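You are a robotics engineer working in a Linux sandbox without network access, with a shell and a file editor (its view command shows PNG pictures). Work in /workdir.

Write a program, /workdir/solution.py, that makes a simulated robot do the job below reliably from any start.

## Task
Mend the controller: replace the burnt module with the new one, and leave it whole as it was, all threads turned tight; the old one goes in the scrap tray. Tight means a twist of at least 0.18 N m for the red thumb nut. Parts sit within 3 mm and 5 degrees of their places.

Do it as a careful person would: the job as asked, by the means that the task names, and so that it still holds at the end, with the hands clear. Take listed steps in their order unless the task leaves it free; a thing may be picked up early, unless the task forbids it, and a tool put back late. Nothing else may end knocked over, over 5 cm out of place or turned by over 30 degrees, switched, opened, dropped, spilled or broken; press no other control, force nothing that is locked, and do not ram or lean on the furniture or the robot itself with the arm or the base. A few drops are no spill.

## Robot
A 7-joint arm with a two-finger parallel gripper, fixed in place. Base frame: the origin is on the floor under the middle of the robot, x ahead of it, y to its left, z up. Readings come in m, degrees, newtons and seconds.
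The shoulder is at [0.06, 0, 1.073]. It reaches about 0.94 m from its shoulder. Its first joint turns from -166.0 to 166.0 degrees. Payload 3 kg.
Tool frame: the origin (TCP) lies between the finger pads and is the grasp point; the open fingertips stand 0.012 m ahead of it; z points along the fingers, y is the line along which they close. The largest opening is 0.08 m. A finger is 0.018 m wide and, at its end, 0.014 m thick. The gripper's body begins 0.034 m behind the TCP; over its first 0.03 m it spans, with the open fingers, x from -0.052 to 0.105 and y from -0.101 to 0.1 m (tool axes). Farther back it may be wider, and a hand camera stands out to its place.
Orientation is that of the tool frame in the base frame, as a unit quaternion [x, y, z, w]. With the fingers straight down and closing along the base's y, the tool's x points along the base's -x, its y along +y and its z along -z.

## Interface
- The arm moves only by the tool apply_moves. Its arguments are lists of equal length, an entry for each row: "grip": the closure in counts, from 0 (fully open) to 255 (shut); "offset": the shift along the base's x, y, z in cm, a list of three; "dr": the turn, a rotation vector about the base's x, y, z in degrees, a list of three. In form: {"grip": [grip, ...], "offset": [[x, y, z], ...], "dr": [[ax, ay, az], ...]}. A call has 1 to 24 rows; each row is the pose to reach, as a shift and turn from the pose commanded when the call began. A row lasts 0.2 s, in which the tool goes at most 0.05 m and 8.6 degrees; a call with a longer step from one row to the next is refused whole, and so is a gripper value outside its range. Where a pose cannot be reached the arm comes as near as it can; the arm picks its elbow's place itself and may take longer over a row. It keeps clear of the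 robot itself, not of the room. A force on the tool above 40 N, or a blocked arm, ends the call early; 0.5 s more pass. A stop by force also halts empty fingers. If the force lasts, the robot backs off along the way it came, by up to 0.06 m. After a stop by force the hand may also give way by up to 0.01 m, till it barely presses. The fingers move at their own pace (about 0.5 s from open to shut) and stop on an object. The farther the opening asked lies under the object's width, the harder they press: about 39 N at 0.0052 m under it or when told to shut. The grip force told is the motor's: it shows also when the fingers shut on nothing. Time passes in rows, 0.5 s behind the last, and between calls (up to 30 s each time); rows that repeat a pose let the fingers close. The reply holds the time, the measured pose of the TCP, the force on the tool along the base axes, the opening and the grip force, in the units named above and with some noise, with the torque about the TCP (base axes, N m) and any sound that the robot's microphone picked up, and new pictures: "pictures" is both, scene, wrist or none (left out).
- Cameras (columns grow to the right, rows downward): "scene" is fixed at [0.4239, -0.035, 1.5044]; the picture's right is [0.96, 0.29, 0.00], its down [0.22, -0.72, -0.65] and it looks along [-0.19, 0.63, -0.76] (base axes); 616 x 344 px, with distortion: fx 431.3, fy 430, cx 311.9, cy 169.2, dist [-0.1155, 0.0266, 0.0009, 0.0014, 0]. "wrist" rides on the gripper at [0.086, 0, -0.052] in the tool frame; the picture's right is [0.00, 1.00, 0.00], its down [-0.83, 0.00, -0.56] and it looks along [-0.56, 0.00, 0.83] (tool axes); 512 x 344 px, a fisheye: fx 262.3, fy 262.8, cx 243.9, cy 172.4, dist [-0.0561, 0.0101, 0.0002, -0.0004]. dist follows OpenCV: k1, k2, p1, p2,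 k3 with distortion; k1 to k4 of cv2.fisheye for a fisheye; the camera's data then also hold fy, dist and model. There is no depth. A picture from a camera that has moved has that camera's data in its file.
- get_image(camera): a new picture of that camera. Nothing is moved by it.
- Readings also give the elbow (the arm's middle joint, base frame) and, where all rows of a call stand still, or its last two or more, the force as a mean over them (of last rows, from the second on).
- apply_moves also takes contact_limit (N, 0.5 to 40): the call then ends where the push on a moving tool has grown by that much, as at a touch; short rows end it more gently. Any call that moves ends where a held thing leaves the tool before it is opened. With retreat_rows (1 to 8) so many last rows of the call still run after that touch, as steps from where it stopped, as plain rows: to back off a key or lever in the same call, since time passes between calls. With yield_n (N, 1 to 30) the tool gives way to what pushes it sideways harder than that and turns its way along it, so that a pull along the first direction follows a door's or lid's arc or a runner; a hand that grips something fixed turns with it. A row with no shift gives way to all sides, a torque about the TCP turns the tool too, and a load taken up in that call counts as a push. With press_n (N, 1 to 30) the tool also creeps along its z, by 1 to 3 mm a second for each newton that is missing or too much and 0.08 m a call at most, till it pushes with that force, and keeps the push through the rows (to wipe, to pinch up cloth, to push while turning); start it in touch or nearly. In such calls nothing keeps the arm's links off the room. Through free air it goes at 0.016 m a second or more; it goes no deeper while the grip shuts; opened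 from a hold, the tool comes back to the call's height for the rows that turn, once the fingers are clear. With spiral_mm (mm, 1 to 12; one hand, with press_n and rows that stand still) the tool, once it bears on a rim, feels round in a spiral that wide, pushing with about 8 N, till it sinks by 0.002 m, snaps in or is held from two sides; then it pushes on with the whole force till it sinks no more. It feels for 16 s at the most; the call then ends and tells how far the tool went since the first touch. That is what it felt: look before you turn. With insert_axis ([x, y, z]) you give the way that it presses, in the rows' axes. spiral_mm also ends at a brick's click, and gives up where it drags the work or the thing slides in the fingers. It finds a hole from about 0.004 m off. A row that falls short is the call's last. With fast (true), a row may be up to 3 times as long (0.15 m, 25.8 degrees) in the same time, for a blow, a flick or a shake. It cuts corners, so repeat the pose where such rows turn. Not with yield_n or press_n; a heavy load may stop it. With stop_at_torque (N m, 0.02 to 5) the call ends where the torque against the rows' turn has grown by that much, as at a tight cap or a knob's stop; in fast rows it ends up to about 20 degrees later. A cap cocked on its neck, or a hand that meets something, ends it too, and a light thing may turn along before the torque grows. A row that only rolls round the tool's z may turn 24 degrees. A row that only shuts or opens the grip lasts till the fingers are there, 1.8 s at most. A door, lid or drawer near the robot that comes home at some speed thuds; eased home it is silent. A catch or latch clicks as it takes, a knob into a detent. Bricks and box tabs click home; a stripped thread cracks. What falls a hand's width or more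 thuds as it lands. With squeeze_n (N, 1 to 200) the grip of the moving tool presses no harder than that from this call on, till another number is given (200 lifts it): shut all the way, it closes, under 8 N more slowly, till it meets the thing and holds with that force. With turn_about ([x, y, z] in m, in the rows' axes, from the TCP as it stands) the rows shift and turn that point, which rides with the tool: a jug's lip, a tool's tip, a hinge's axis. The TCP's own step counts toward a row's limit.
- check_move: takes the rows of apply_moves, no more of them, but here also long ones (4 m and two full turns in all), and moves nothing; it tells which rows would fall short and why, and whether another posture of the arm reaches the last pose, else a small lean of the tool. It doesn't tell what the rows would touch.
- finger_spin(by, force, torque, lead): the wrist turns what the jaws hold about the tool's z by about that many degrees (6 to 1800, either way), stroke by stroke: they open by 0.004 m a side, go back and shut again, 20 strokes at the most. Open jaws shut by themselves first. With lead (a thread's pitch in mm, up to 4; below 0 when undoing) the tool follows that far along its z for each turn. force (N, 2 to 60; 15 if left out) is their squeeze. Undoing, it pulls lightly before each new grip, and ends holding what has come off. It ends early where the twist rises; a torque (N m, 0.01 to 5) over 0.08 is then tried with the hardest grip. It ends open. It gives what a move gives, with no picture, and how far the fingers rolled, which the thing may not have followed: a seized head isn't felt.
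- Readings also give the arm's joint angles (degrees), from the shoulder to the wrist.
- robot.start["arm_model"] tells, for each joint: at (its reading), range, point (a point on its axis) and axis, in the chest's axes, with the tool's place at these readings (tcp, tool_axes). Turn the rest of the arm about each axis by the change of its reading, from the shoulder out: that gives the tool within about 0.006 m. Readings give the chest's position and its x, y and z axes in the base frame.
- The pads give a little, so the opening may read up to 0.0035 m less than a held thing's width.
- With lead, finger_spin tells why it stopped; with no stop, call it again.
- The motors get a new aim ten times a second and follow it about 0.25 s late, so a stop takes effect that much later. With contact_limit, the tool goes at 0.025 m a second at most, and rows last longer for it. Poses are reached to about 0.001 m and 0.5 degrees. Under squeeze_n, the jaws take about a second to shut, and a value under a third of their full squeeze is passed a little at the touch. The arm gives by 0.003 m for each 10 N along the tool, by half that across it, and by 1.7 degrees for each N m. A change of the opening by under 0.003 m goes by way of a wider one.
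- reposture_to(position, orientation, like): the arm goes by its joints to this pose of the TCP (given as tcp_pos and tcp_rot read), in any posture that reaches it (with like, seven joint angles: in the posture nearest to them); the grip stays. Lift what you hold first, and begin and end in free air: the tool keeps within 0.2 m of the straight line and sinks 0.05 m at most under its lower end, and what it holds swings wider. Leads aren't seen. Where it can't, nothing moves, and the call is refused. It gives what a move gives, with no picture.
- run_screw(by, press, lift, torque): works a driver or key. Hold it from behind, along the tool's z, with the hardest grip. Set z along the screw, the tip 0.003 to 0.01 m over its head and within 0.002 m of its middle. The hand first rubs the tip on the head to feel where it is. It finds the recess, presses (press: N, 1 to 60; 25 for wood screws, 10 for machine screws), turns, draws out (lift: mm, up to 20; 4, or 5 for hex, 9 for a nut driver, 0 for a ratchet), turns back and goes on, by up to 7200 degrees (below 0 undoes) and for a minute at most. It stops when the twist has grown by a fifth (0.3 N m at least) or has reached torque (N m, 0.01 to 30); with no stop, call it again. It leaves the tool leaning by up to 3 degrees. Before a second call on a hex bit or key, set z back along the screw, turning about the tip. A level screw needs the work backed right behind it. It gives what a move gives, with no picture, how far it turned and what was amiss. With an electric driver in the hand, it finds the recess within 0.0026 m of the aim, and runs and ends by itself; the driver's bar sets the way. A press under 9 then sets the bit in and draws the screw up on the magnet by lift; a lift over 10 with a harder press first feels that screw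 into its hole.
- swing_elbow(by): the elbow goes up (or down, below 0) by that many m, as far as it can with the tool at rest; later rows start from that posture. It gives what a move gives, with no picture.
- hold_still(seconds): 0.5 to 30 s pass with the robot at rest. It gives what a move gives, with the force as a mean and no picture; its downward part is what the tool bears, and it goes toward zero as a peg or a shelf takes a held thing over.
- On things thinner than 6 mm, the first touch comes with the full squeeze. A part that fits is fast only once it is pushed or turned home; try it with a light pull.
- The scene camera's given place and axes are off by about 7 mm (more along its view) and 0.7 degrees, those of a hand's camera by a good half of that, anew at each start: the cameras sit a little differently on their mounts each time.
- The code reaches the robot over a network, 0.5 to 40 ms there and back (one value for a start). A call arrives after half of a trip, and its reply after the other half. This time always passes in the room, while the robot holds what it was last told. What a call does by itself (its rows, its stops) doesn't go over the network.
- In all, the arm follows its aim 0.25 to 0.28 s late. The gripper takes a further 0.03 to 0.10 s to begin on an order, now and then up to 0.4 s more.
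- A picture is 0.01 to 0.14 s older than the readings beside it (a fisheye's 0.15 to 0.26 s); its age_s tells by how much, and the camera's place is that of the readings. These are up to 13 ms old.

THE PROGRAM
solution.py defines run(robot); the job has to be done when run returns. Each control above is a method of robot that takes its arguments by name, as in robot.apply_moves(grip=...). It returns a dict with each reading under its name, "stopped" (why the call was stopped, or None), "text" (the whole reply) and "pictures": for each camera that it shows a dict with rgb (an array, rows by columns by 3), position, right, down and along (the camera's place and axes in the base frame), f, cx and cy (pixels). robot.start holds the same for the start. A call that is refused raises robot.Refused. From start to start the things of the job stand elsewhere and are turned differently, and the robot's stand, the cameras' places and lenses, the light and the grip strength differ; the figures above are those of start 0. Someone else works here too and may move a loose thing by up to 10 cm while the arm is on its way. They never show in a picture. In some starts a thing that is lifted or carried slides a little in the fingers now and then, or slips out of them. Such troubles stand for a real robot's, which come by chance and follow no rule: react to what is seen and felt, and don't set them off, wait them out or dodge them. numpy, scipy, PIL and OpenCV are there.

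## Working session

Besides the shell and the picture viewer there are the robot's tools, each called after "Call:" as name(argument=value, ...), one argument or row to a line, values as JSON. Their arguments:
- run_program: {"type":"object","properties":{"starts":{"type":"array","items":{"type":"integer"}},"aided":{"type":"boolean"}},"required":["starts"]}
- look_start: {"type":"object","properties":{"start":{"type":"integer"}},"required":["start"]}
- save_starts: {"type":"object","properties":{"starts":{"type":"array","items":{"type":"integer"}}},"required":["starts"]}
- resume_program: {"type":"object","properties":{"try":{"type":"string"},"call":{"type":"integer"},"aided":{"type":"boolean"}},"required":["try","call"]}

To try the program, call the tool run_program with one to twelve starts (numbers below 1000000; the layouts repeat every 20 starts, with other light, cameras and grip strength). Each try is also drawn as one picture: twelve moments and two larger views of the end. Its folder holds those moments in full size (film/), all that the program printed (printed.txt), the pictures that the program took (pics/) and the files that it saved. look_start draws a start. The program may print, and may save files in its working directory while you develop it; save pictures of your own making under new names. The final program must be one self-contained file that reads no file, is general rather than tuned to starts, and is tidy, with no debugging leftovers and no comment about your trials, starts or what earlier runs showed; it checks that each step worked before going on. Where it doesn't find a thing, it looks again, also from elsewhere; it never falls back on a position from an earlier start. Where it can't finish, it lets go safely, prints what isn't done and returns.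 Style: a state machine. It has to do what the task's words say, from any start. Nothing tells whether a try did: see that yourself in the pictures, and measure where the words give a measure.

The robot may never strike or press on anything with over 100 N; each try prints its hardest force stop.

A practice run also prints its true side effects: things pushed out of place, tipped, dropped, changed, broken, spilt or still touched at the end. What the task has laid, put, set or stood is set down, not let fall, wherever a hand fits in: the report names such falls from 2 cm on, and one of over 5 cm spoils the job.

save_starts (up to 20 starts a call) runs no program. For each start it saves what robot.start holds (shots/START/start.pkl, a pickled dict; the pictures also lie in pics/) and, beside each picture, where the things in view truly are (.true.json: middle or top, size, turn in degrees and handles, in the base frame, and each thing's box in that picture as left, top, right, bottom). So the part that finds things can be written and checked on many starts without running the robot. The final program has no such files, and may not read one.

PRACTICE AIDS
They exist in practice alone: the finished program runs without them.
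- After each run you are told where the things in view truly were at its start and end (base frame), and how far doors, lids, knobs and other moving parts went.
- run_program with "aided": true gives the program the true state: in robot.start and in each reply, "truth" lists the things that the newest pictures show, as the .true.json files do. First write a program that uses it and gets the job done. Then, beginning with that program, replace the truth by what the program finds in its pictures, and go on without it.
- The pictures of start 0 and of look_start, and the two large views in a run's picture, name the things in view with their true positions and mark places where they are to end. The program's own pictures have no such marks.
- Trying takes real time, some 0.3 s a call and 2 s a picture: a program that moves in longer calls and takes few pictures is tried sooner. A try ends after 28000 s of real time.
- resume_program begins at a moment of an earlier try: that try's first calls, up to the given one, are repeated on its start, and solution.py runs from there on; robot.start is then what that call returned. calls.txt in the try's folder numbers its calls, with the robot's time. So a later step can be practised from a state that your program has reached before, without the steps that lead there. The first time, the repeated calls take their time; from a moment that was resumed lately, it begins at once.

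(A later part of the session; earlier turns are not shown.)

```bash
cd /workdir; cat src/g_skills.py
```

```text
# ------------------------------------------------------------------------------------------ skills

class Worker:
    """Looking, taking and placing, each checked."""

    def __init__(self, robot):
        self.arm, self.bench = Arm(robot), Bench()
        self.planner = Planner(self.arm, self.bench)
        self.mount = Pose()
        self.load = self.hold = self.hold_seen = None

    # Moving

    def check_load(self, stopped=None):
        """Notices that the carried part has left the fingers."""
        if self.load is not None:
            self.load.pose = self.arm.tool * self.hold
            if not self.arm.gripping or "left" in (stopped or ""):
                part, self.load = self.load, None
                part.pose, part.seen = self.bench.landing(part), False
                self.arm.set_jaws(0.02)
                raise Setback(f"the {part.name} slipped out of the fingers")

    def travel(self, goal):
        stopped = self.arm.follow(self.planner.route(goal, self.load, self.hold), rest=2)
        self.check_load(stopped)
        if stopped and np.linalg.norm(self.arm.tool.p - goal.p) > 0.02:
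            self.planner.shunned.append(goal)
            raise Setback(f"the arm stopped on its way: {stopped}")

    def feel(self, way, force, step=0.002):
        """Moves gently until something is touched. Tells whether that happened."""
        stopped = self.arm.shift(way, step, contact_limit=force)
        self.check_load(stopped)
        return stopped is not None

    def approach(self, goal, force):
        """Moves gently to a pose near other things."""
        for _ in range(2):
            stopped = self.arm.move(goal, 0.004, contact_limit=force)
            self.check_load(stopped)
            if not stopped or np.linalg.norm(self.arm.tool.p - goal.p) < 0.003:
                return
        self.planner.shunned.append(goal)
        self.rise(0.02)
        raise Setback("something is in the hand's way")

    def rise(self, height):
        self.check_load(self.arm.move(self.arm.within_reach(self.arm.aim.shifted(height * Z)), 0.015))

    # Looking

    def look(self):
        tool = self.arm.tool
        screens = finger_boxes(tool, self.arm.gap + 0.002, 0.002) + [palm_box(tool)]
        return View(self.arm.picture("wrist"), self.mount, screens)

    def look_from(self, poses):
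        views = []
        for pose in poses:
            self.travel(pose)
            views.append(self.look())
            views[-1].screens += self.load.boxes() if self.load else []
        return views

    def survey(self, wide=False):
        """Pictures of the bench round the controller."""
        frame = self.bench.frame
        aims = [(0.17, -0.10, 0), (0, 0, 0), (-0.17, -0.10, 0)]
        if wide:
            aims = [(-0.2, 0.02, -60), (-0.04, 0.03, -70), (0, -0.12, 0), (0.04, 0.03, 70), (0.22, 0.02, 60)]
        return self.look_from([self.arm.aimed_at(frame.at([x, y, 0]), frame.yaw + 90 + yaw, 0.27, 30) for x, y, yaw in aims])

    def follow_base(self, base, views):
        """Follows a small shift of the controller or the tray, and notices a large one."""
        screens = self.bench.boxes(base)
        if sum(len(view.outline(base.shape, base.pose, screens)[0]) for view in views) < 25:
            return
        pose, share = fit([(base.shape, Pose())], base.pose, views, screens, slack(0.001, 0.0001, 0.01, 0.5))
        if share >= base.least_share:
            self.believe(base, pose)
        elif share < base.least_share - 0.15:
            base.seen = False
            raise Setback(f"the {base.name} is no longer where it was")

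    def believe(self, thing, pose):
        if thing is self.bench.block:
            self.bench.shift_block(pose)
        thing.pose, thing.seen = pose, True

    def guesses(self, thing, views):
        """Likely poses of a thing in the pictures, the best first."""
        bench, screens = self.bench, self.bench.screens(thing)
        levels = (0.012 - BLOCK_HEIGHT, 0.012, 0.030) if thing.portable else (-BLOCK_HEIGHT - thing.bounds[0][2],)
        found = [entry for level in levels for entry in likely_poses(thing.shape, views, screens, bench.frame, level, 8)]
        found = [(contrast, pose) for contrast, pose in found if bench.may_lie_at(thing, pose.p)]
        ranked = []
        for contrast, pose in sorted(found, key=lambda entry: -entry[0])[:8]:
            if thing in (bench.block, bench.bar) and pose.R[:, 0] @ bench.frame.R[:, 0] < 0:
                pose = pose * Pose(R=turn(Z, 180))
            pose, share = bench.recognise(thing, pose, views)
            if all(np.linalg.norm(pose.p - other.p) > 0.02 or share > merit for merit, other in ranked):
                ranked.append((share, pose))
        return sorted(ranked, key=lambda entry: -entry[0])

    def inspect(self, thing, guess, album):
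        """Looks closely at a guessed pose and adds the pictures to the album. Tells whether the thing is there."""
        thing.seen = False
        views = self.look_from(self.planner.lookouts(thing, guess.p, thing.view_count))
        album += views
        if not views:
            return False
        if thing is not self.bench.block and self.bench.on_block(guess):
            on_block = self.bench.frame.inverse() * guess
            self.follow_base(self.bench.block, views)
            guess = self.bench.frame * on_block
        pose, share = self.bench.recognise(thing, guess, views)
        if share < thing.least_share:
            return False
        self.believe(thing, self.facing(thing, pose, views) if thing is self.bench.new else pose)
        return True

    def facing(self, module, pose, views):
        """Tells a module's two ends apart by its tabs, looking along it if need be."""
        screens = self.bench.boxes(module)
        evidence = tab_evidence(pose, views, screens)
        if abs(evidence) < 0.4:
            views = views + self.look_from(self.planner.lookouts(module, pose.p, 2, pose.yaw + np.array([80, 100, -80, -100])))
            evidence = tab_evidence(pose, views, screens)
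        return pose if evidence >= 0 else pose * Pose(R=turn(Z, 180))

    def locate(self, thing):
        """Finds a thing: where it is believed to be, or else anywhere on the bench."""
        album = []
        if thing.pose is not None and self.inspect(thing, thing.pose, album):
            return
        for wide in (False, True):
            album += self.survey(wide)
            if any(self.inspect(thing, guess, album) for _, guess in self.guesses(thing, album)[:3]):
                return
        raise Setback(f"the {thing.name} was not found")

    # Handling

    def hold_in_view(self, expected):
        """How the held part lies in the fingers in a new picture, and that picture."""
        tool, view = self.arm.tool, self.look()
        seen, strength = find_in_hand(self.load, tool * expected, view, self.bench.boxes(self.load), tool.R)
        return (tool.inverse() * seen if strength > 0.3 else expected), view

    def take_hold(self, part, expected):
        """Records how the part lies in the closed fingers."""
        self.load, self.hold = part, part.squared(self.arm.tool.inverse() * expected)
        self.hold_seen, _ = self.hold_in_view(self.hold)
        if np.linalg.norm(self.hold_seen.p - self.hold.p) > 0.004 or angle_between(self.hold_seen.R[:, 2], self.hold.R[:, 2]) > 4:
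            self.hold = self.hold_seen

    def check_hold(self):
        """Follows a slide in the fingers, if a second picture from higher up bears it out. Gives the last picture."""
        for second in (False, True):
            if second:
                self.rise(0.015)
            seen, view = self.hold_in_view(self.hold_seen)
            shift = (seen.p - self.hold_seen.p) * [1, 0, 1]
            if np.linalg.norm(shift) < 0.0013 and angle_between(seen.R[:, 2], self.hold_seen.R[:, 2]) < 2.6:
                return view
        self.hold, self.hold_seen = Pose(self.hold.p + shift, seen.R @ self.hold_seen.R.T @ self.hold.R), seen
        self.check_load()
        return view

    def close_in(self, part, tool, opening):
        """Brings the open fingers round a part, with a last look on the way."""
        self.travel(self.arm.within_reach(tool.shifted(0.045 * Z)))
        self.arm.set_jaws(opening)
        views, screens = [self.look()], self.bench.boxes(part)
        if len(views[0].outline(part.shape, part.pose, screens)[0]) > 20:
            pose, share = fit([(part.shape, Pose())], part.pose, views, screens, slack(0.0005, 0.0001, 0.1, 1))
            if share < 0.25 or np.linalg.norm(pose.p - part.pose.p) > 0.003:
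                part.seen = False
                raise Setback(f"the {part.name} is no longer where it was")
        above = tool.shifted(-0.020 * tool.R[:, 2])
        for goal, within in ((above, 0.0012), (tool, 0.0007)):
            self.approach(goal, 6)
            self.arm.settle(goal, within)

    def take(self, part, site):
        """Picks a part up so that it can go to the site. False if there is no such grip."""
        grasp = self.planner.grasp(part, site)
        if grasp is None:
            return False
        tool, grip = grasp
        self.close_in(part, tool, grip.opening)
        self.arm.set_jaws(0.0)
        if not self.arm.gripping or not grip.least - 0.005 < self.arm.gap < grip.most + 0.005:
            self.arm.set_jaws(grip.opening)
            self.planner.shunned.append(tool)
            part.seen = False
            raise Setback(f"the fingers did not close on the {part.name}")
        self.take_hold(part, part.pose)
        self.lift()
        return True

    def lift(self):
        if self.feel(0.024 * Z, 12, 0.004):
            self.arm.shift(-0.003 * Z, 0.002, contact_limit=15)
            self.planner.shunned.append(self.arm.tool)
            self.bench.block.seen = False
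            raise Setback(f"the {self.release().name} is caught")
        self.check_hold()

    def release(self):
        part, self.load = self.load, None
        part.pose, part.seen = self.arm.tool * self.hold, False
        self.arm.set_jaws(min(self.arm.gap + 0.009, FULL_OPENING))
        return part

    def line_up(self, site):
        """Brings the carried part close over its site, looking at both on the way. Gives its seat, or None."""
        def over(height):
            return (site.base.pose * seat * self.hold.inverse()).shifted((site.depth + height) * Z)

        for _ in range(3):
            hold = self.hold
            _, seat = self.planner.placing(self.load, hold, self.arm.gap + 0.009, site)
            if seat is None:
                return None
            self.travel(over(0.030))
            self.follow_base(site.base, [self.check_hold()])
            if self.hold is hold:
                break
        self.approach(over(0.006), 8)
        self.follow_base(site.base, [self.look()])
        self.arm.settle(over(0.004), 0.0005 if site.depth else 0.0012, self.load.shape.half.max())
        self.check_load()
        return site.base.pose * seat

    def lower(self, site, seat, allowed):
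        """Lowers the carried part by touch, and works it in if it sticks. Tells whether it came down far enough."""
        def too_high():
            return (self.arm.tool * self.hold).p[2] - seat.p[2]

        for _ in range(3):
            before = too_high()
            touched = self.feel(-(before + 0.006) * Z, self.load.touch_force)
            if touched and (too_high() < allowed or before - too_high() < 0.001):
                break
        if site.depth and too_high() > allowed:
            self.arm.press_down(6)
        if site.depth and too_high() > max(allowed, site.depth - 0.003):
            self.arm.press_down(6, spiral_mm=4)
        self.check_load()
        return too_high() < allowed + 0.001

    def set_down(self, site):
        """Sets the carried part down at its site and lets go. False if it cannot go there as it is held."""
        for allowed in (0.0022, 0.0022) if site.depth else (0.004, 0.008, 0.013):
            seat = self.line_up(site)
            if seat is None:
                return False
            if self.lower(site, seat, allowed):
                self.release()
                return True
            self.rise(0.02)
        return False

    def carry(self, part, site):
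        """Takes a part to a site; or to a rest on the mat, if it needs another grip first."""
        if self.load is None:
            self.locate(part)
            if not self.take(part, site):
                site = self.resting_place(part)
                if not self.take(part, site):
                    raise Setback(f"there is no room to grip the {part.name}")
        if not self.set_down(site) and not self.set_down(self.resting_place(part)):
            raise Setback(f"there is no room to set the {part.name} down")
        self.withdraw()

    def resting_place(self, part):
        self.bench.chart(self.survey())
        site = self.planner.rest(part)
        if site is None:
            raise Setback("there is no bare spot on the mat")
        return site

    def withdraw(self):
        self.arm.shift(-0.022 * self.arm.tool.R[:, 2], 0.008)
        self.rise(0.02)
```

```bash
cd /workdir; cat src/h_job.py; cat dbg_tail.py; cat drop_tail.py
```

```text
# --------------------------------------------------------------------------------------------- job

THREAD_PITCH_MM = 1.0
LEAST_TWIST, AMPLE_TWIST = 0.22, 0.30
PARKING_Y = -0.035
NUT_FOOT, NUT_START, NUT_ENTRY, NUT_GRIP_Z = 0.0104, 0.0058, 0.0042, 0.0505


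class State(Enum):
    FIND_CONTROLLER = "find the controller"
    SURVEY_BENCH = "look over the bench"
    FIND_THING = "find a thing"
    UNSCREW_NUT = "unscrew a thumb nut"
    PARK_NUT = "put a thumb nut aside"
    PARK_BAR = "put the clamp bar aside"
    SCRAP_MODULE = "put the burnt module in the scrap tray"
    FIT_MODULE = "fit the new module"
    LAY_BAR = "lay the clamp bar on its studs"
    START_NUT = "put a thumb nut on its stud"
    TIGHTEN_NUT = "tighten a thumb nut"
    CHECK_WORK = "check the work"
    DONE = "done"


class Repair(Worker):
    """The state machine. Each state does one step; what is then known of the parts decides the next."""

    MOST_STEPS, MOST_SETBACKS_IN_A_ROW = 110, 7

    def __init__(self, robot):
        super().__init__(robot)
        self.calibrated = self.surveyed = self.checked = False
        self.first_views = []
        self.actions = {
            State.FIND_CONTROLLER: self.find_controller, State.SURVEY_BENCH: self.survey_bench, State.FIND_THING: self.locate,
            State.UNSCREW_NUT: self.unscrew_nut, State.PARK_NUT: self.park_nut, State.PARK_BAR: self.park_bar,
            State.SCRAP_MODULE: self.scrap_module, State.FIT_MODULE: self.fit_module, State.LAY_BAR: self.lay_bar,
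            State.START_NUT: self.start_nut, State.TIGHTEN_NUT: self.tighten_nut, State.CHECK_WORK: self.check_work}

    def run(self):
        setbacks = 0
        for _ in range(self.MOST_STEPS):
            state, thing = self.next_state()
            if state is State.DONE:
                print("Done: the new module is in, both nuts are tight and the burnt module is in the tray.")
                return
            self.checked = False
            try:
                self.actions[state](thing)
                setbacks = setbacks if state in (State.SURVEY_BENCH, State.FIND_THING) else 0
            except (Setback, self.arm.robot.Refused) as trouble:
                print(f"Could not {state.value} this time: {trouble}.")
                setbacks, self.surveyed = setbacks + 1, self.load is not None
                if setbacks >= self.MOST_SETBACKS_IN_A_ROW:
                    break
        self.give_up()

    # What is where

    def sits_at(self, part, place, within, height, tilt):
        miss = self.bench.frame.local(part.pose.p) - place
        return part is not self.load and np.linalg.norm(miss[:2]) < within and abs(miss[2]) < height and part.tilt < tilt

    def stud_under(self, nut):
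        within, height = (0.008, 0.008) if nut.threaded else (0.003, 0.0052)
        return next((x for x in (-STUD_X, STUD_X) if self.sits_at(nut, [x, 0, NUT_Z + 0.003], within, height, 12)), None)

    def crossed(self, nut):
        """Whether a nut has run tight before reaching the bar."""
        return nut.tight and self.bench.frame.local(nut.pose.p)[2] > NUT_Z + 0.0025

    def parking_under(self, nut):
        return next((x for x in (-STUD_X, STUD_X) if self.sits_at(nut, [x, PARKING_Y, NUT_FOOT], 0.006, 0.003, 10)), None)

    def bar_at(self, place, within, height, tilt):
        askew = abs((self.bench.bar.pose.yaw - self.bench.frame.yaw + 90) % 180 - 90)
        return self.sits_at(self.bench.bar, place, within, height, tilt) and askew < 4

    def bar_on_studs(self):
        return self.bar_at([0, 0, BAR_Z], 0.003, 0.0022, 3)

    def bar_out_of_the_way(self):
        bench = self.bench
        room = bench.bar.boxes()[0].distance(bench.frame.at([bench.socket_x, 0, MODULE_Z]))
        aside = bench.bar is not self.load and not bench.on_block(bench.bar.pose) and room > 0.06
        return aside or self.bar_at([0, PARKING_Y, 0.020], 0.008, 0.004, 5)

    def burnt_in_tray(self):
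        return self.bench.burnt is not self.load and self.bench.tray.holds(self.bench.burnt)

    def new_in_socket(self):
        new = self.bench.new
        askew = abs(wrap(new.pose.yaw - self.bench.frame.yaw))
        return self.sits_at(new, [self.bench.socket_x, 0, MODULE_Z], 0.003, 0.0022, 6) and askew < 5

    def next_state(self):
        bench = self.bench
        if not self.calibrated:
            return State.FIND_CONTROLLER, None
        if not self.surveyed and bench.block.seen:
            return State.SURVEY_BENCH, None
        for thing in [bench.block, bench.tray] + bench.parts:
            if not thing.seen and thing is not self.load:
                return State.FIND_THING, thing
        nuts = sorted(bench.nuts, key=lambda nut: nut is not self.load)
        swapped = self.new_in_socket()
        for nut in nuts:
            nut.threaded = self.stud_under(nut) is not None
            nut.tight &= nut.threaded
            if nut.threaded and self.load is None and (self.crossed(nut) or not (swapped and self.bar_on_studs())):
                return State.UNSCREW_NUT, nut
        if not swapped and self.load not in (bench.burnt, bench.new):
            if not self.bar_out_of_the_way():
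                loose = [nut for nut in nuts if self.parking_under(nut) is None]
                return (State.PARK_NUT, loose[0]) if loose and self.load is not bench.bar else (State.PARK_BAR, bench.bar)
        if not self.burnt_in_tray() and self.load in (None, bench.burnt):
            return State.SCRAP_MODULE, bench.burnt
        if not swapped:
            return State.FIT_MODULE, bench.new
        if not self.bar_on_studs() and self.load in (None, bench.bar):
            return State.LAY_BAR, bench.bar
        for nut in sorted(nuts, key=lambda nut: (nut is not self.load, not nut.threaded)):
            if not nut.tight:
                return (State.TIGHTEN_NUT if nut.threaded else State.START_NUT), nut
        return (State.DONE if self.checked else State.CHECK_WORK), None

    # The states

    def sight_controller(self):
        """The controller's rough pose, from either camera, with the hand moved about if need be."""
        home = self.arm.tool
        for angle in (0, 35, -35, 70, -70):
            if angle:
                about = Pose(self.arm.shoulder, turn(Z, angle))
                self.arm.move(Pose(about.at(home.p - about.p), about.R @ home.R), rest=2)
            for camera in ("scene", "wrist"):
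                pose = spot_controller(View(self.arm.picture(camera)), self.arm.shoulder)
                if pose is not None:
                    return pose
        raise Setback("it is not in sight")

    def find_controller(self, _):
        bench, arm = self.bench, self.arm
        rough = self.sight_controller()
        arm.move(arm.aimed_at(rough.p, rough.yaw + 90, 0.32, 28), rest=2)
        views = [self.look()]
        frame = spot_controller(views[0], arm.shoulder)
        if frame is None:
            raise Setback("the hand's camera does not see it")
        self.assume_closed(frame)
        bench.chart(views)
        front = frame.yaw + 90
        poses = [arm.aimed_at(frame.p, front + yaw, distance, tilt) for yaw, distance, tilt in ((-70, 0.23, 34), (0, 0.20, 18), (80, 0.23, 34), (0, 0.18, 48))]
        poses += [arm.within_reach(pointing(frame.at([x, -0.005, 0.078]), front)) for x in (-0.07, 0.07)]
        views += self.look_from(poses)
        frame, self.mount, share = calibrate(WHOLE_CONTROLLER, frame, views, controller_screens(frame))
        if share < 0.6:
            raise Setback("its pictures do not agree")
        self.assume_closed(frame)
        warmth = [surface_warmth(frame * Pose([x, 0, MODULE_Z]), views, bench.bar.boxes()) for x in SOCKET_X]
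        bench.socket_x = SOCKET_X[int(np.argmax(warmth))]
        self.believe(bench.burnt, frame * Pose([bench.socket_x, 0, MODULE_Z]))
        self.first_views, self.calibrated = views[:5], True

    def survey_bench(self, _):
        bench = self.bench
        views, self.first_views = self.first_views + self.survey(), []
        self.follow_base(bench.block, views)
        for thing in (bench.tray, bench.pad) + (bench.new,) * (bench.new.pose is None):
            for share, pose in self.guesses(thing, views)[:1]:
                if share > thing.least_share:
                    thing.pose = pose
        bench.chart(views)
        self.surveyed = True

    def assume_closed(self, frame):
        bench = self.bench
        bench.block.pose, bench.block.seen = frame, True
        self.believe(bench.bar, frame * Pose([0, 0, BAR_Z]))
        for nut, x in zip(bench.nuts, (-STUD_X, STUD_X)):
            self.believe(nut, frame * Pose([x, 0, NUT_Z]))
            nut.threaded = True

    def enclose_nut(self, nut):
        """Sets the open fingers round a nut on its stud, on the stud's axis."""
        x, height = self.stud_under(nut), self.bench.frame.local(nut.pose.p)[2]
        if x is None:
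            raise Setback("it is not on its stud")
        self.close_in(nut, self.planner.over_stud(self.bench.frame.at([x, 0, max(height, NUT_Z) + 0.005])), 0.040)

    def unscrew_nut(self, nut):
        self.locate(nut)
        self.enclose_nut(nut)
        below = nut.pose.p - self.arm.tool.p
        nut.tight = nut.seen = False
        for attempt in range(7):
            harder = {"force": 20} if attempt < 4 else {"force": 35, "torque": 0.6}
            self.arm.spin(by=-1800, lead=-THREAD_PITCH_MM, **harder)
            if self.arm.gripping:
                nut.threaded = False
                self.take_hold(nut, Pose(self.arm.tool.p + below, nut.pose.R))
                self.hold = Pose([*self.hold.p[:2], self.hold_seen.p[2]], self.hold.R)
                self.lift()
                return
            if self.arm.tool.p[2] > self.bench.frame.p[2] + NUT_GRIP_Z + 0.002:
                self.move_to_height(NUT_GRIP_Z)
        self.withdraw()
        self.bench.block.seen = False
        raise Setback("it does not come off")

    def move_to_height(self, height):
        self.arm.shift((self.bench.frame.p[2] + height - self.arm.tool.p[2]) * Z, 0.002, contact_limit=6)

    def free_end(self, nut, taken):
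        """The end of the controller nearest to a nut, of those that the other nut has not taken."""
        other = taken(next(other for other in self.bench.nuts if other is not nut))
        return -other if other is not None else np.copysign(STUD_X, self.bench.frame.local(nut.pose.p)[0])

    def park_nut(self, nut):
        self.carry(nut, Site(self.bench.block, Pose([self.free_end(nut, self.parking_under), PARKING_Y, NUT_FOOT])))

    def park_bar(self, bar):
        self.carry(bar, Site(self.bench.block, Pose([0, PARKING_Y, 0.020])))

    def scrap_module(self, burnt):
        tray = self.bench.tray
        if self.load is None:
            self.locate(tray)
        lie = squared_to(burnt.pose.R, Z)
        self.carry(burnt, Site(tray, Pose((tray.floor - (burnt.hull @ lie[2]).min()) * Z, lie), period=15))

    def fit_module(self, new):
        self.carry(new, Site(self.bench.block, Pose([self.bench.socket_x, 0, MODULE_Z]), 0.005))

    def lay_bar(self, bar):
        self.carry(bar, Site(self.bench.block, Pose([0, 0, BAR_Z]), STUD_TOP - BAR_Z + 0.005))

    def start_nut(self, nut):
        self.carry(nut, Site(self.bench.block, Pose([self.free_end(nut, self.stud_under), 0, NUT_Z + NUT_START]), NUT_ENTRY))

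    def tighten_nut(self, nut):
        self.enclose_nut(nut)
        nut.pose = self.bench.frame * Pose([self.stud_under(nut), 0, NUT_Z])
        nut.seen = self.bench.block.seen = False
        for attempt in range(5):
            self.move_to_height(NUT_GRIP_Z)
            stopped = self.arm.spin(by=1800, lead=THREAD_PITCH_MM, force=20)
            nut.tight = (bool(stopped) or attempt >= 2) and self.wrench() >= LEAST_TWIST
            if nut.tight:
                break
        self.arm.set_jaws(0.045)
        self.withdraw()
        if not nut.tight:
            raise Setback("it did not come down tight on the bar")

    def wrench(self):
        """Turns a nut on by small steps with the hardest grip. Gives the greatest twist that it bore, in N m."""
        if self.arm.roll(self.arm.tool) < 80 - ROLL_RANGE:
            self.arm.twist(-80)
        self.arm.set_jaws(0.0)
        twists, borne = [0.0, 0.0], 0.0
        while borne < AMPLE_TWIST and len(twists) < 22:
            twists.append(self.arm.twist(3))
            borne = max(borne, np.mean(twists[-3:]))
        self.arm.set_jaws(0.040)
        return borne

    def check_work(self, _):
        self.locate(self.bench.tray)
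        self.locate(self.bench.burnt)
        self.clear_hands()
        self.checked = True

    def clear_hands(self):
        frame = self.bench.frame
        self.travel(self.arm.aimed_at(frame.p, frame.yaw + 90, 0.3, 30))

    def give_up(self):
        state, _ = self.next_state()
        print(f"Not finished. The step that is due: {state.value}.")
        try:
            if self.load is not None and not self.set_down(self.resting_place(self.load)):
                raise Setback("no room")
        except (Setback, self.arm.robot.Refused):
            if self.load is not None:
                self.arm.shift(-0.3 * Z, 0.004, contact_limit=4)
                self.release()
        self.withdraw()
        self.rise(0.08)


def run(robot):
    Repair(robot).run()


# ===== development harness (not part of the final program) =====
import pickle, time as _time, traceback
np.set_printoptions(precision=1, suppress=True, linewidth=250)
_T = {"truth": [], "n": 0, "job": None}
def log(*a):
    with open("log.txt", "a") as f: print(*a, file=f)
_SKIP = ('chest', 'elbow', 'tcp_', 'time', 'ft_f', 'torque:', 'finger_gap', 'grasp', 'joint angles', 'stops so', 'joints allow', 'mean force')
class Spy:
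    def __init__(s, r): s.r = r; s.start = r.start; s.Refused = r.Refused
    def __getattr__(s, name):
        def call(**kw):
            rep = getattr(s.r, name)(**kw); job = _T["job"]
            if rep.get("truth"): _T["truth"] = rep["truth"]
            if name == "get_image":
                cam = kw["camera"]; P = dict(rep["pictures"][cam]); rd = job.arm.reading
                P.update(tcp_pos=rd["tcp_pos"], tcp_rot=rd["tcp_rot"], truth=rep.get("truth"), gap=rd["finger_gap"], mount=(job.mount.p, job.mount.R),
                         beliefs=[None if t.pose is None else (t.pose.p, t.pose.R) for t in [job.bench.block, job.bench.tray, job.bench.pad] + job.bench.parts], socket=job.bench.socket_x)
                pickle.dump(P, open("x%03d.pkl" % _T["n"], "wb")); log("      pic", _T["n"]); _T["n"] += 1
            else:
                T = Pose(rep["tcp_pos"], Rotation.from_quat(rep["tcp_rot"]).as_matrix()); fr = job.bench.block.pose or Pose()
                extra = " | ".join(x for x in rep["text"].split("\n") if not x.startswith(_SKIP))
                opts = {k: v for k, v in kw.items() if k not in ("grip", "offset", "dr")}
                log("      %s t=%.0f" % (name[:5], rep["time"]), fr.local(T.p) * 1e3, "yaw %.1f lean %.1f" % (wrap(heading(T) - fr.yaw - 90), angle_between(T.R[:, 2], -Z)), "F", rep["ft_force"], "gap %.1f/%.0f" % (rep["finger_gap"] * 1e3, rep["grasp_force"]), "q7 %.0f" % rep["joint angles"][6], opts or "", extra[:170])
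            return rep
        return call
_NAMES = {"thumb nut": ("red thumb nut", 0.0029), "clamp bar": ("clamp bar", 0), "burnt module": ("burnt module", -0.0021), "new module": ("new module", -0.0021), "scrap tray": ("scrap tray", 0), "foam pad": ("pink foam pad", 0), "controller": ("heater controller block", 0.003)}
def _versus(thing, pose):
    name, dz = _NAMES[thing.name]
    tr = [t for t in _T["truth"] if t["name"] == name and "centre" in t]
    fr = _T["job"].bench.frame
    out = "%s at %s yaw %.1f tilt %.1f" % (thing.name, fr.local(pose.p) * 1e3, wrap(pose.yaw - fr.yaw), angle_between(pose.R[:, 2], Z))
    if tr:
        t = min(tr, key=lambda t: np.linalg.norm(t["centre"] - pose.p))
        out += " ERR %s dyaw %.1f true tilt %s" % ((pose.p - t["centre"] - dz * pose.R[:, 2]) @ fr.R * 1e3, wrap(pose.yaw - t["yaw"]), t.get("tilt"))
    return out
def _wrap(owner, name, after):
    old = getattr(owner, name) if not isinstance(owner, dict) else owner[name]
    def new(*a, **k):
        t = _time.time(); r = old(*a, **k); after(r, a, _time.time() - t); return r
    if isinstance(owner, dict): owner[name] = new
    else: setattr(owner, name, new)
_wrap(Bench, "recognise", lambda r, a, t: log("    recognise %.2f" % r[1], _versus(a[1], r[0]), "(%d views, %.1fs)" % (len(a[3]), t)))
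_wrap(globals(), "calibrate", lambda r, a, t: log("  calibrate %.2f" % r[2], r[0].p * 1e3, "%.2f" % r[0].yaw, r[1].p * 1e3))
_wrap(globals(), "tab_evidence", lambda r, a, t: log("    tabs %.2f" % r))
_wrap(globals(), "find_in_hand", lambda r, a, t: log("    in hand %.2f" % r[1], "shift", (r[0].p - a[1].p) @ a[4] * 1e3, "pitch %.1f" % np.degrees(Rotation.from_matrix(r[0].R @ a[1].R.T).as_rotvec() @ a[4][:, 1]), _versus(_T["job"].load, r[0])))
_wrap(Worker, "check_hold", lambda r, a, t: log("    hold", a[0].hold.p * 1e3, _versus(a[0].load, a[0].load.pose)))
_wrap(Worker, "inspect", lambda r, a, t: log("  inspect", r, _versus(a[1], a[1].pose) if r else a[1].name))
_wrap(Repair, "wrench", lambda r, a, t: log("  wrench %.2f" % r))
_wrap(Worker, "release", lambda r, a, t: log("  release", _versus(r, r.pose)))
_wrap(Planner, "grasp", lambda r, a, t: log("  grasp", a[1].name, type(a[2]).__name__, r and (a[0].bench.frame.local(r[0].p) * 1e3, "yaw %.0f lean %.0f open %.3f room %.1f" % (wrap(heading(r[0]) - a[0].bench.frame.yaw - 90), angle_between(r[0].R[:, 2], -Z), r[1].opening, 1e3 * a[0].bench.hand_room(r[0], r[1].opening, a[1])), "skew", r[1].skew), "%.1fs" % t))
_wrap(Repair, "next_state", lambda r, a, t: log("STATE t=%.0f" % a[0].arm.reading["time"], r[0].name, r[1] and r[1].name))
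_fit = fit
def fit(pieces, pose, views, screens, freedom, *a, **k):
    r = _fit(pieces, pose, views, screens, freedom, *a, **k)
    if freedom[0] <= 0.001: log("    refit %.2f" % r[1], pieces[0][0].half * 2e3, (r[0].p - pose.p) @ _T["job"].bench.frame.R * 1e3, "%.2f" % wrap(r[0].yaw - pose.yaw))
    return r
_print = print
def print(*a, **k):
    _print(*a, **k)
    if "file" not in k: log("PRINT", *a)
def run(robot):
    job = _T["job"] = Repair(Spy(robot))
    try: job.run()
    except Exception:
        log(traceback.format_exc()); raise


# ===== injected drops (not part of the final program) =====
import os, re
_START = int(re.search(r"start(\d+)", os.getcwd()).group(1))
_RNG = np.random.default_rng(_START)
_MODE = _START // 1000 % 10
_WANT = {5: {"thumb nut": 2}, 6: {"clamp bar": 3}, 7: {"new module": 3}, 8: {"thumb nut": 1, "clamp bar": 1, "new module": 1}}.get(_MODE, {})
_CHANCE = {"thumb nut": 0.13, "clamp bar": 0.2, "burnt module": 0.4, "new module": 0.38}
class Dropper:
    def __init__(s, r): s.r = r; s.start = r.start; s.Refused = r.Refused
    def __getattr__(s, name): return getattr(s.r, name)
    def apply_moves(s, **kw):
        job = _T["job"]; part = job.load
        off = np.array(kw["offset"])
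        if part is not None and _WANT.get(part.name, 0) > 0 and np.abs(off).max() > 1.0 and "press_n" not in kw and _RNG.random() < _CHANCE[part.name] * (0.4 if "contact_limit" in kw else 2):
            _WANT[part.name] -= 1
            k = int(_RNG.integers(1, len(off) + 1))
            rep = s.r.apply_moves(**{**kw, "grip": kw["grip"][:k], "offset": kw["offset"][:k], "dr": kw["dr"][:k]})
            g = round(255 * (1 - (rep["finger_gap"] + 0.006) / 0.08))
            s.r.apply_moves(grip=[g] * 2, offset=[[0, 0, 0]] * 2, dr=[[0, 0, 0]] * 2)
            rep = s.r.apply_moves(grip=[g], offset=[[0, 0, 2.0]], dr=[[0, 0, 0]])
            rep = dict(s.r.apply_moves(grip=[255] * 2, offset=[[0, 0, 0]] * 2, dr=[[0, 0, 0]] * 2))
            log("DROP", part.name, job.bench.frame.local(rep["tcp_pos"]) * 1e3)
            rep["stopped"] = "the held thing left the tool"
            return rep
        return s.r.apply_moves(**kw)
def run(robot):
    job = _T["job"] = Repair(Spy(Dropper(robot)))
    try: job.run()
    except Exception:
        log(traceback.format_exc()); raise
```

```bash
cd /workdir; for f in rl.py y1.py y2.py y3.py pl.py ms.py lg.py; do echo "## $f"; cat $f; done; ls runs | tail -20
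```

```text
## rl.py
from tlib import *
def P_(run,n): return pickle.load(open('runs/%s/x%03d.pkl'%(run,n),'rb'))
def view_(P):
    T=tool(P); return View(P,Pose(*P['mount']),finger_boxes(T,P['gap']+0.002,0.002)+[palm_box(T)])
def bench_(P):
    b=Bench()
    for t,x in zip([b.block,b.tray,b.pad]+b.parts,P['beliefs']): t.pose=None if x is None else Pose(*x)
    b.socket_x=P['socket']; return b
def true_(P,name,near=None,dz=0):
    c=[t for t in P['truth'] if t['name']==name and 'centre' in t]
    if not c: return None
    t=min(c,key=lambda t:0 if near is None else np.linalg.norm(t['centre']-near))
    return Pose(np.array(t['centre'])+dz*Z,turn(Z,t['yaw']))
def wdraw(v,pieces,pose,half=90,scale=2.2,centre=None,col=(0,255,255)):
    x,y=np.round(v.project(pose.p if centre is None else centre)).astype(int)
    M=np.array([[scale,0,(half-x)*scale],[0,scale,(half-y)*scale]],float)
    im=cv2.warpAffine(v.rgb,M,(int(2*half*scale),int(2*half*scale)),flags=cv2.INTER_CUBIC)
    im=(255*(np.clip(im,0,255)/255.)**0.7).astype(np.uint8)
    if pieces:
        for p in v.project(wireframe(pieces,pose,v)[0]): cv2.circle(im,tuple(np.round(p*scale+M[:,2]).astype(int)),1,col,-1)
    return im
## y1.py
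from rl import *
import re
def lastpics(run,pat,k):
    L=open('runs/%s/log.txt'%run).read().split('\n'); i=[j for j,l in enumerate(L) if re.search(pat,l)][k]
    return [int(l.split()[1]) for l in L[i:] if l.startswith('      pic')]
if __name__=='__main__':
    ims=[]
    for run,pat,k in (('017_start7100','^DROP',2),('017_start7110','^DROP',1),('017_start7113','^DROP',2)):
        ns=lastpics(run,pat,k)[:14]; c=[]
        for n in ns:
            P=P_(run,n); v=view_(P); t=true_(P,'new module')
            if t and v.shows(t.p[None])[0]: c.append((np.linalg.norm(v.camera.p-t.p),n,v,t)); last=[x for x in P['truth'] if x['name']=='new module']
        c.sort(key=lambda x:x[0]); print(run,[x[1] for x in c[:4]],last)
        ims+=[wdraw(v,None,t,half=100,scale=1.7) for _,n,v,t in (c*4)[:4]]
    save('v/a.png',tile(ims,4))
## y2.py
from rl import *
import re,glob
def cases(name,pats=('011','013','017')):
  for pat in pats:
    for f in sorted(glob.glob('runs/%s*/log.txt'%pat)):
        L=open(f).read().split('\n'); pics=[]
        for i,l in enumerate(L):
            if l.startswith('      pic'): pics.append(int(l.split()[1]))
            m=re.match(r'    recognise (\S+) %s at .*?ERR \[(.*?)\].*\((\d+) views'%name,l)
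            if m and any(x.startswith('  inspect') for x in L[i+1:i+3]) and not L[i+1].startswith('    recog'):
                yield f[5:-8],pics[-int(m.group(3)):],float(m.group(1)),np.linalg.norm([float(x) for x in m.group(2).split()])
if __name__=='__main__':
    C=sorted(cases('scrap tray'),key=lambda c:c[2]); print([(c[0][4:],c[1],c[2]) for c in C[:10]])
    print([c for c in cases('new module') if c[3]>5 and c[2]>0.5])
    ims=[]
    for run,ns,s,e in C[:4]:
        for n in ns:
            P=P_(run,n); v=view_(P); b=bench_(P)
            ims.append(draw(v,TRAY,b.recognise(b.tray,b.tray.pose,[view_(P_(run,k)) for k in ns])[0],b.boxes(b.tray),half=125,scale=1.7))
    save('v/a.png',tile(ims,4))
## y3.py
from y2 import *
C=sorted(cases('scrap tray'),key=lambda c:c[2]); C=C[:8]+C[8::5]
D=[]
for run,ns,s,e in C:
    Ps=[P_(run,n) for n in ns]; b=bench_(Ps[-1]); vs=[view_(P) for P in Ps]
    D.append((b,vs,b.recognise(b.tray,b.tray.pose,vs)[0]))
print([t for t in Ps[0]['truth'] if t['name']=='scrap tray'],len(D))
def cham(x,y,c): 
    return np.array([[x/2,y/2-c],[x/2-c,y/2],[c-x/2,y/2],[-x/2,y/2-c],[-x/2,c-y/2],[c-x/2,-y/2],[x/2-c,-y/2],[x/2,c-y/2]])
def score(p):
    x,y,h,f,c=p; S=Shape(cham(x,y,c),h,0.005,foot=f,warm=1.0,green=0.5); out=[]
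    for b,vs,pose in D:
        q=Pose([*pose.p[:2],b.level+h/2],pose.R)
        out.append(fit([(S,Pose())],q,vs,b.boxes(b.tray),b.tray.freedom,reaches=(4,3,2))[1])
    return np.array(out)
p=np.array([0.099,0.084,0.0245,0.95,0.004]); best=score(p); print(best.mean(),best.min())
for steps in ([.001,.001,.001,.02,.001],[.0005,.0005,.0005,.01,.0005]):
    for it in range(3):
        ch=False
        for k in range(5):
            for s in (1,-1):
                q=p.copy(); q[k]+=s*steps[k]; r=score(q)
                if r.mean()>best.mean(): p,best,ch=q,r,True; break
        print((p*1e3).round(1),best.mean().round(3),best.min().round(2))
        if not ch: break
x,y,h,f,c=p; S=Shape(cham(x,y,c),h,0.005,foot=f,warm=1.0,green=0.5); ims=[]
print(np.sort(best).round(2))
for i in np.argsort(best)[:3]:
    b,vs,pose=D[i]; q=fit([(S,Pose())],Pose([*pose.p[:2],b.level+h/2],pose.R),vs,b.boxes(b.tray),b.tray.freedom)[0]
    ims+=[draw(v,S,q,b.boxes(b.tray),half=95,scale=3) for v in vs]
save('v/a.png',tile(ims,3))
## pl.py
from rl import *
def setup(run,n,charts):
    P=P_(run,n); b=bench_(P)
    for t in [b.block,b.tray,b.pad]+b.parts: t.seen=t.pose is not None
    b.chart([view_(P_(run,k)) for k in charts])
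    st=pickle.load(open('shots/%d/start.pkl'%(int(run.split('start')[1])%20),'rb'))
    arm=Arm(NS(start=st)); return b,Planner(arm,b)
def showg(b,pl,part,g):
    if not g: return None
    T,gr=g; return (b.frame.local(T.p)*1e3).round(0),'yaw %.0f lean %.0f open %.1f skew %d room %.1f'%(wrap(heading(T)-b.frame.yaw-90),angle_between(T.R[:,2],-Z),gr.opening*1e3,gr.skew,1e3*b.hand_room(T,gr.opening,part))
if __name__=='__main__':
    b,pl=setup('013_start7003',70,(68,69,70)); part=b.burnt
    lie=squared_to(part.pose.R,Z)
    for site in (Site(b.tray,Pose((b.tray.floor-(part.hull@lie[2]).min())*Z,lie),period=15),pl.rest(part)):
        t=time.time(); print(showg(b,pl,part,pl.grasp(part,site)),time.time()-t)
## ms.py
import sys,glob,re,numpy as np,collections
R=collections.defaultdict(list)
for pat in sys.argv[1:]:
  for f in sorted(glob.glob('runs/%s*/log.txt'%pat)):
    L=open(f).read().split('\n')
    for i,l in enumerate(L):
        m=re.match(r'    recognise (\S+) (.*?) at .*?tilt (\S+) ERR \[(.*?)\].*true tilt (\S+)',l)
        if not m: continue
        close=any(x.startswith('  inspect') for x in L[i+1:i+3]) and not L[i+1].startswith('    recog')
        e=np.linalg.norm([float(x) for x in m.group(4).split()])
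        R[(m.group(2),'close' if close else 'far','ok' if e<5 else 'near' if e<20 else 'false','top' if m.group(5)!='0' and e<20 else '')].append(float(m.group(1)))
for k in sorted(R):
    v=np.sort(R[k]); print(k,len(v),'low',v[:6],'high',v[-5:])
## lg.py
import sys,re,glob
# lg.py RUN PATTERN before after [nth]
f=glob.glob('runs/*%s/log.txt'%sys.argv[1]); f.sort(); L=open(f[-1]).read().split('\n')
idx=[i for i,l in enumerate(L) if re.search(sys.argv[2],l)]
i=idx[int(sys.argv[5]) if len(sys.argv)>5 else 0]
for l in L[max(0,i-int(sys.argv[3])):i+int(sys.argv[4])]:
    if l.startswith('      pic'): print('p'+l[10:],end=' '); continue
    l=re.sub(r'\s+',' ',l).replace("the commanded pose is now the measured one","").replace("'contact_limit'","cl").replace('[ ','[')
    print(l[:200])
013_start2912
013_start5001
013_start6002
013_start7003
013_start8004
014_start5001
015_start5001
016_start8004
017_start7100
017_start7101
017_start7102
017_start7105
017_start7106
017_start7107
017_start7108
017_start7109
017_start7110
017_start7111
017_start7113
017_start7114
```

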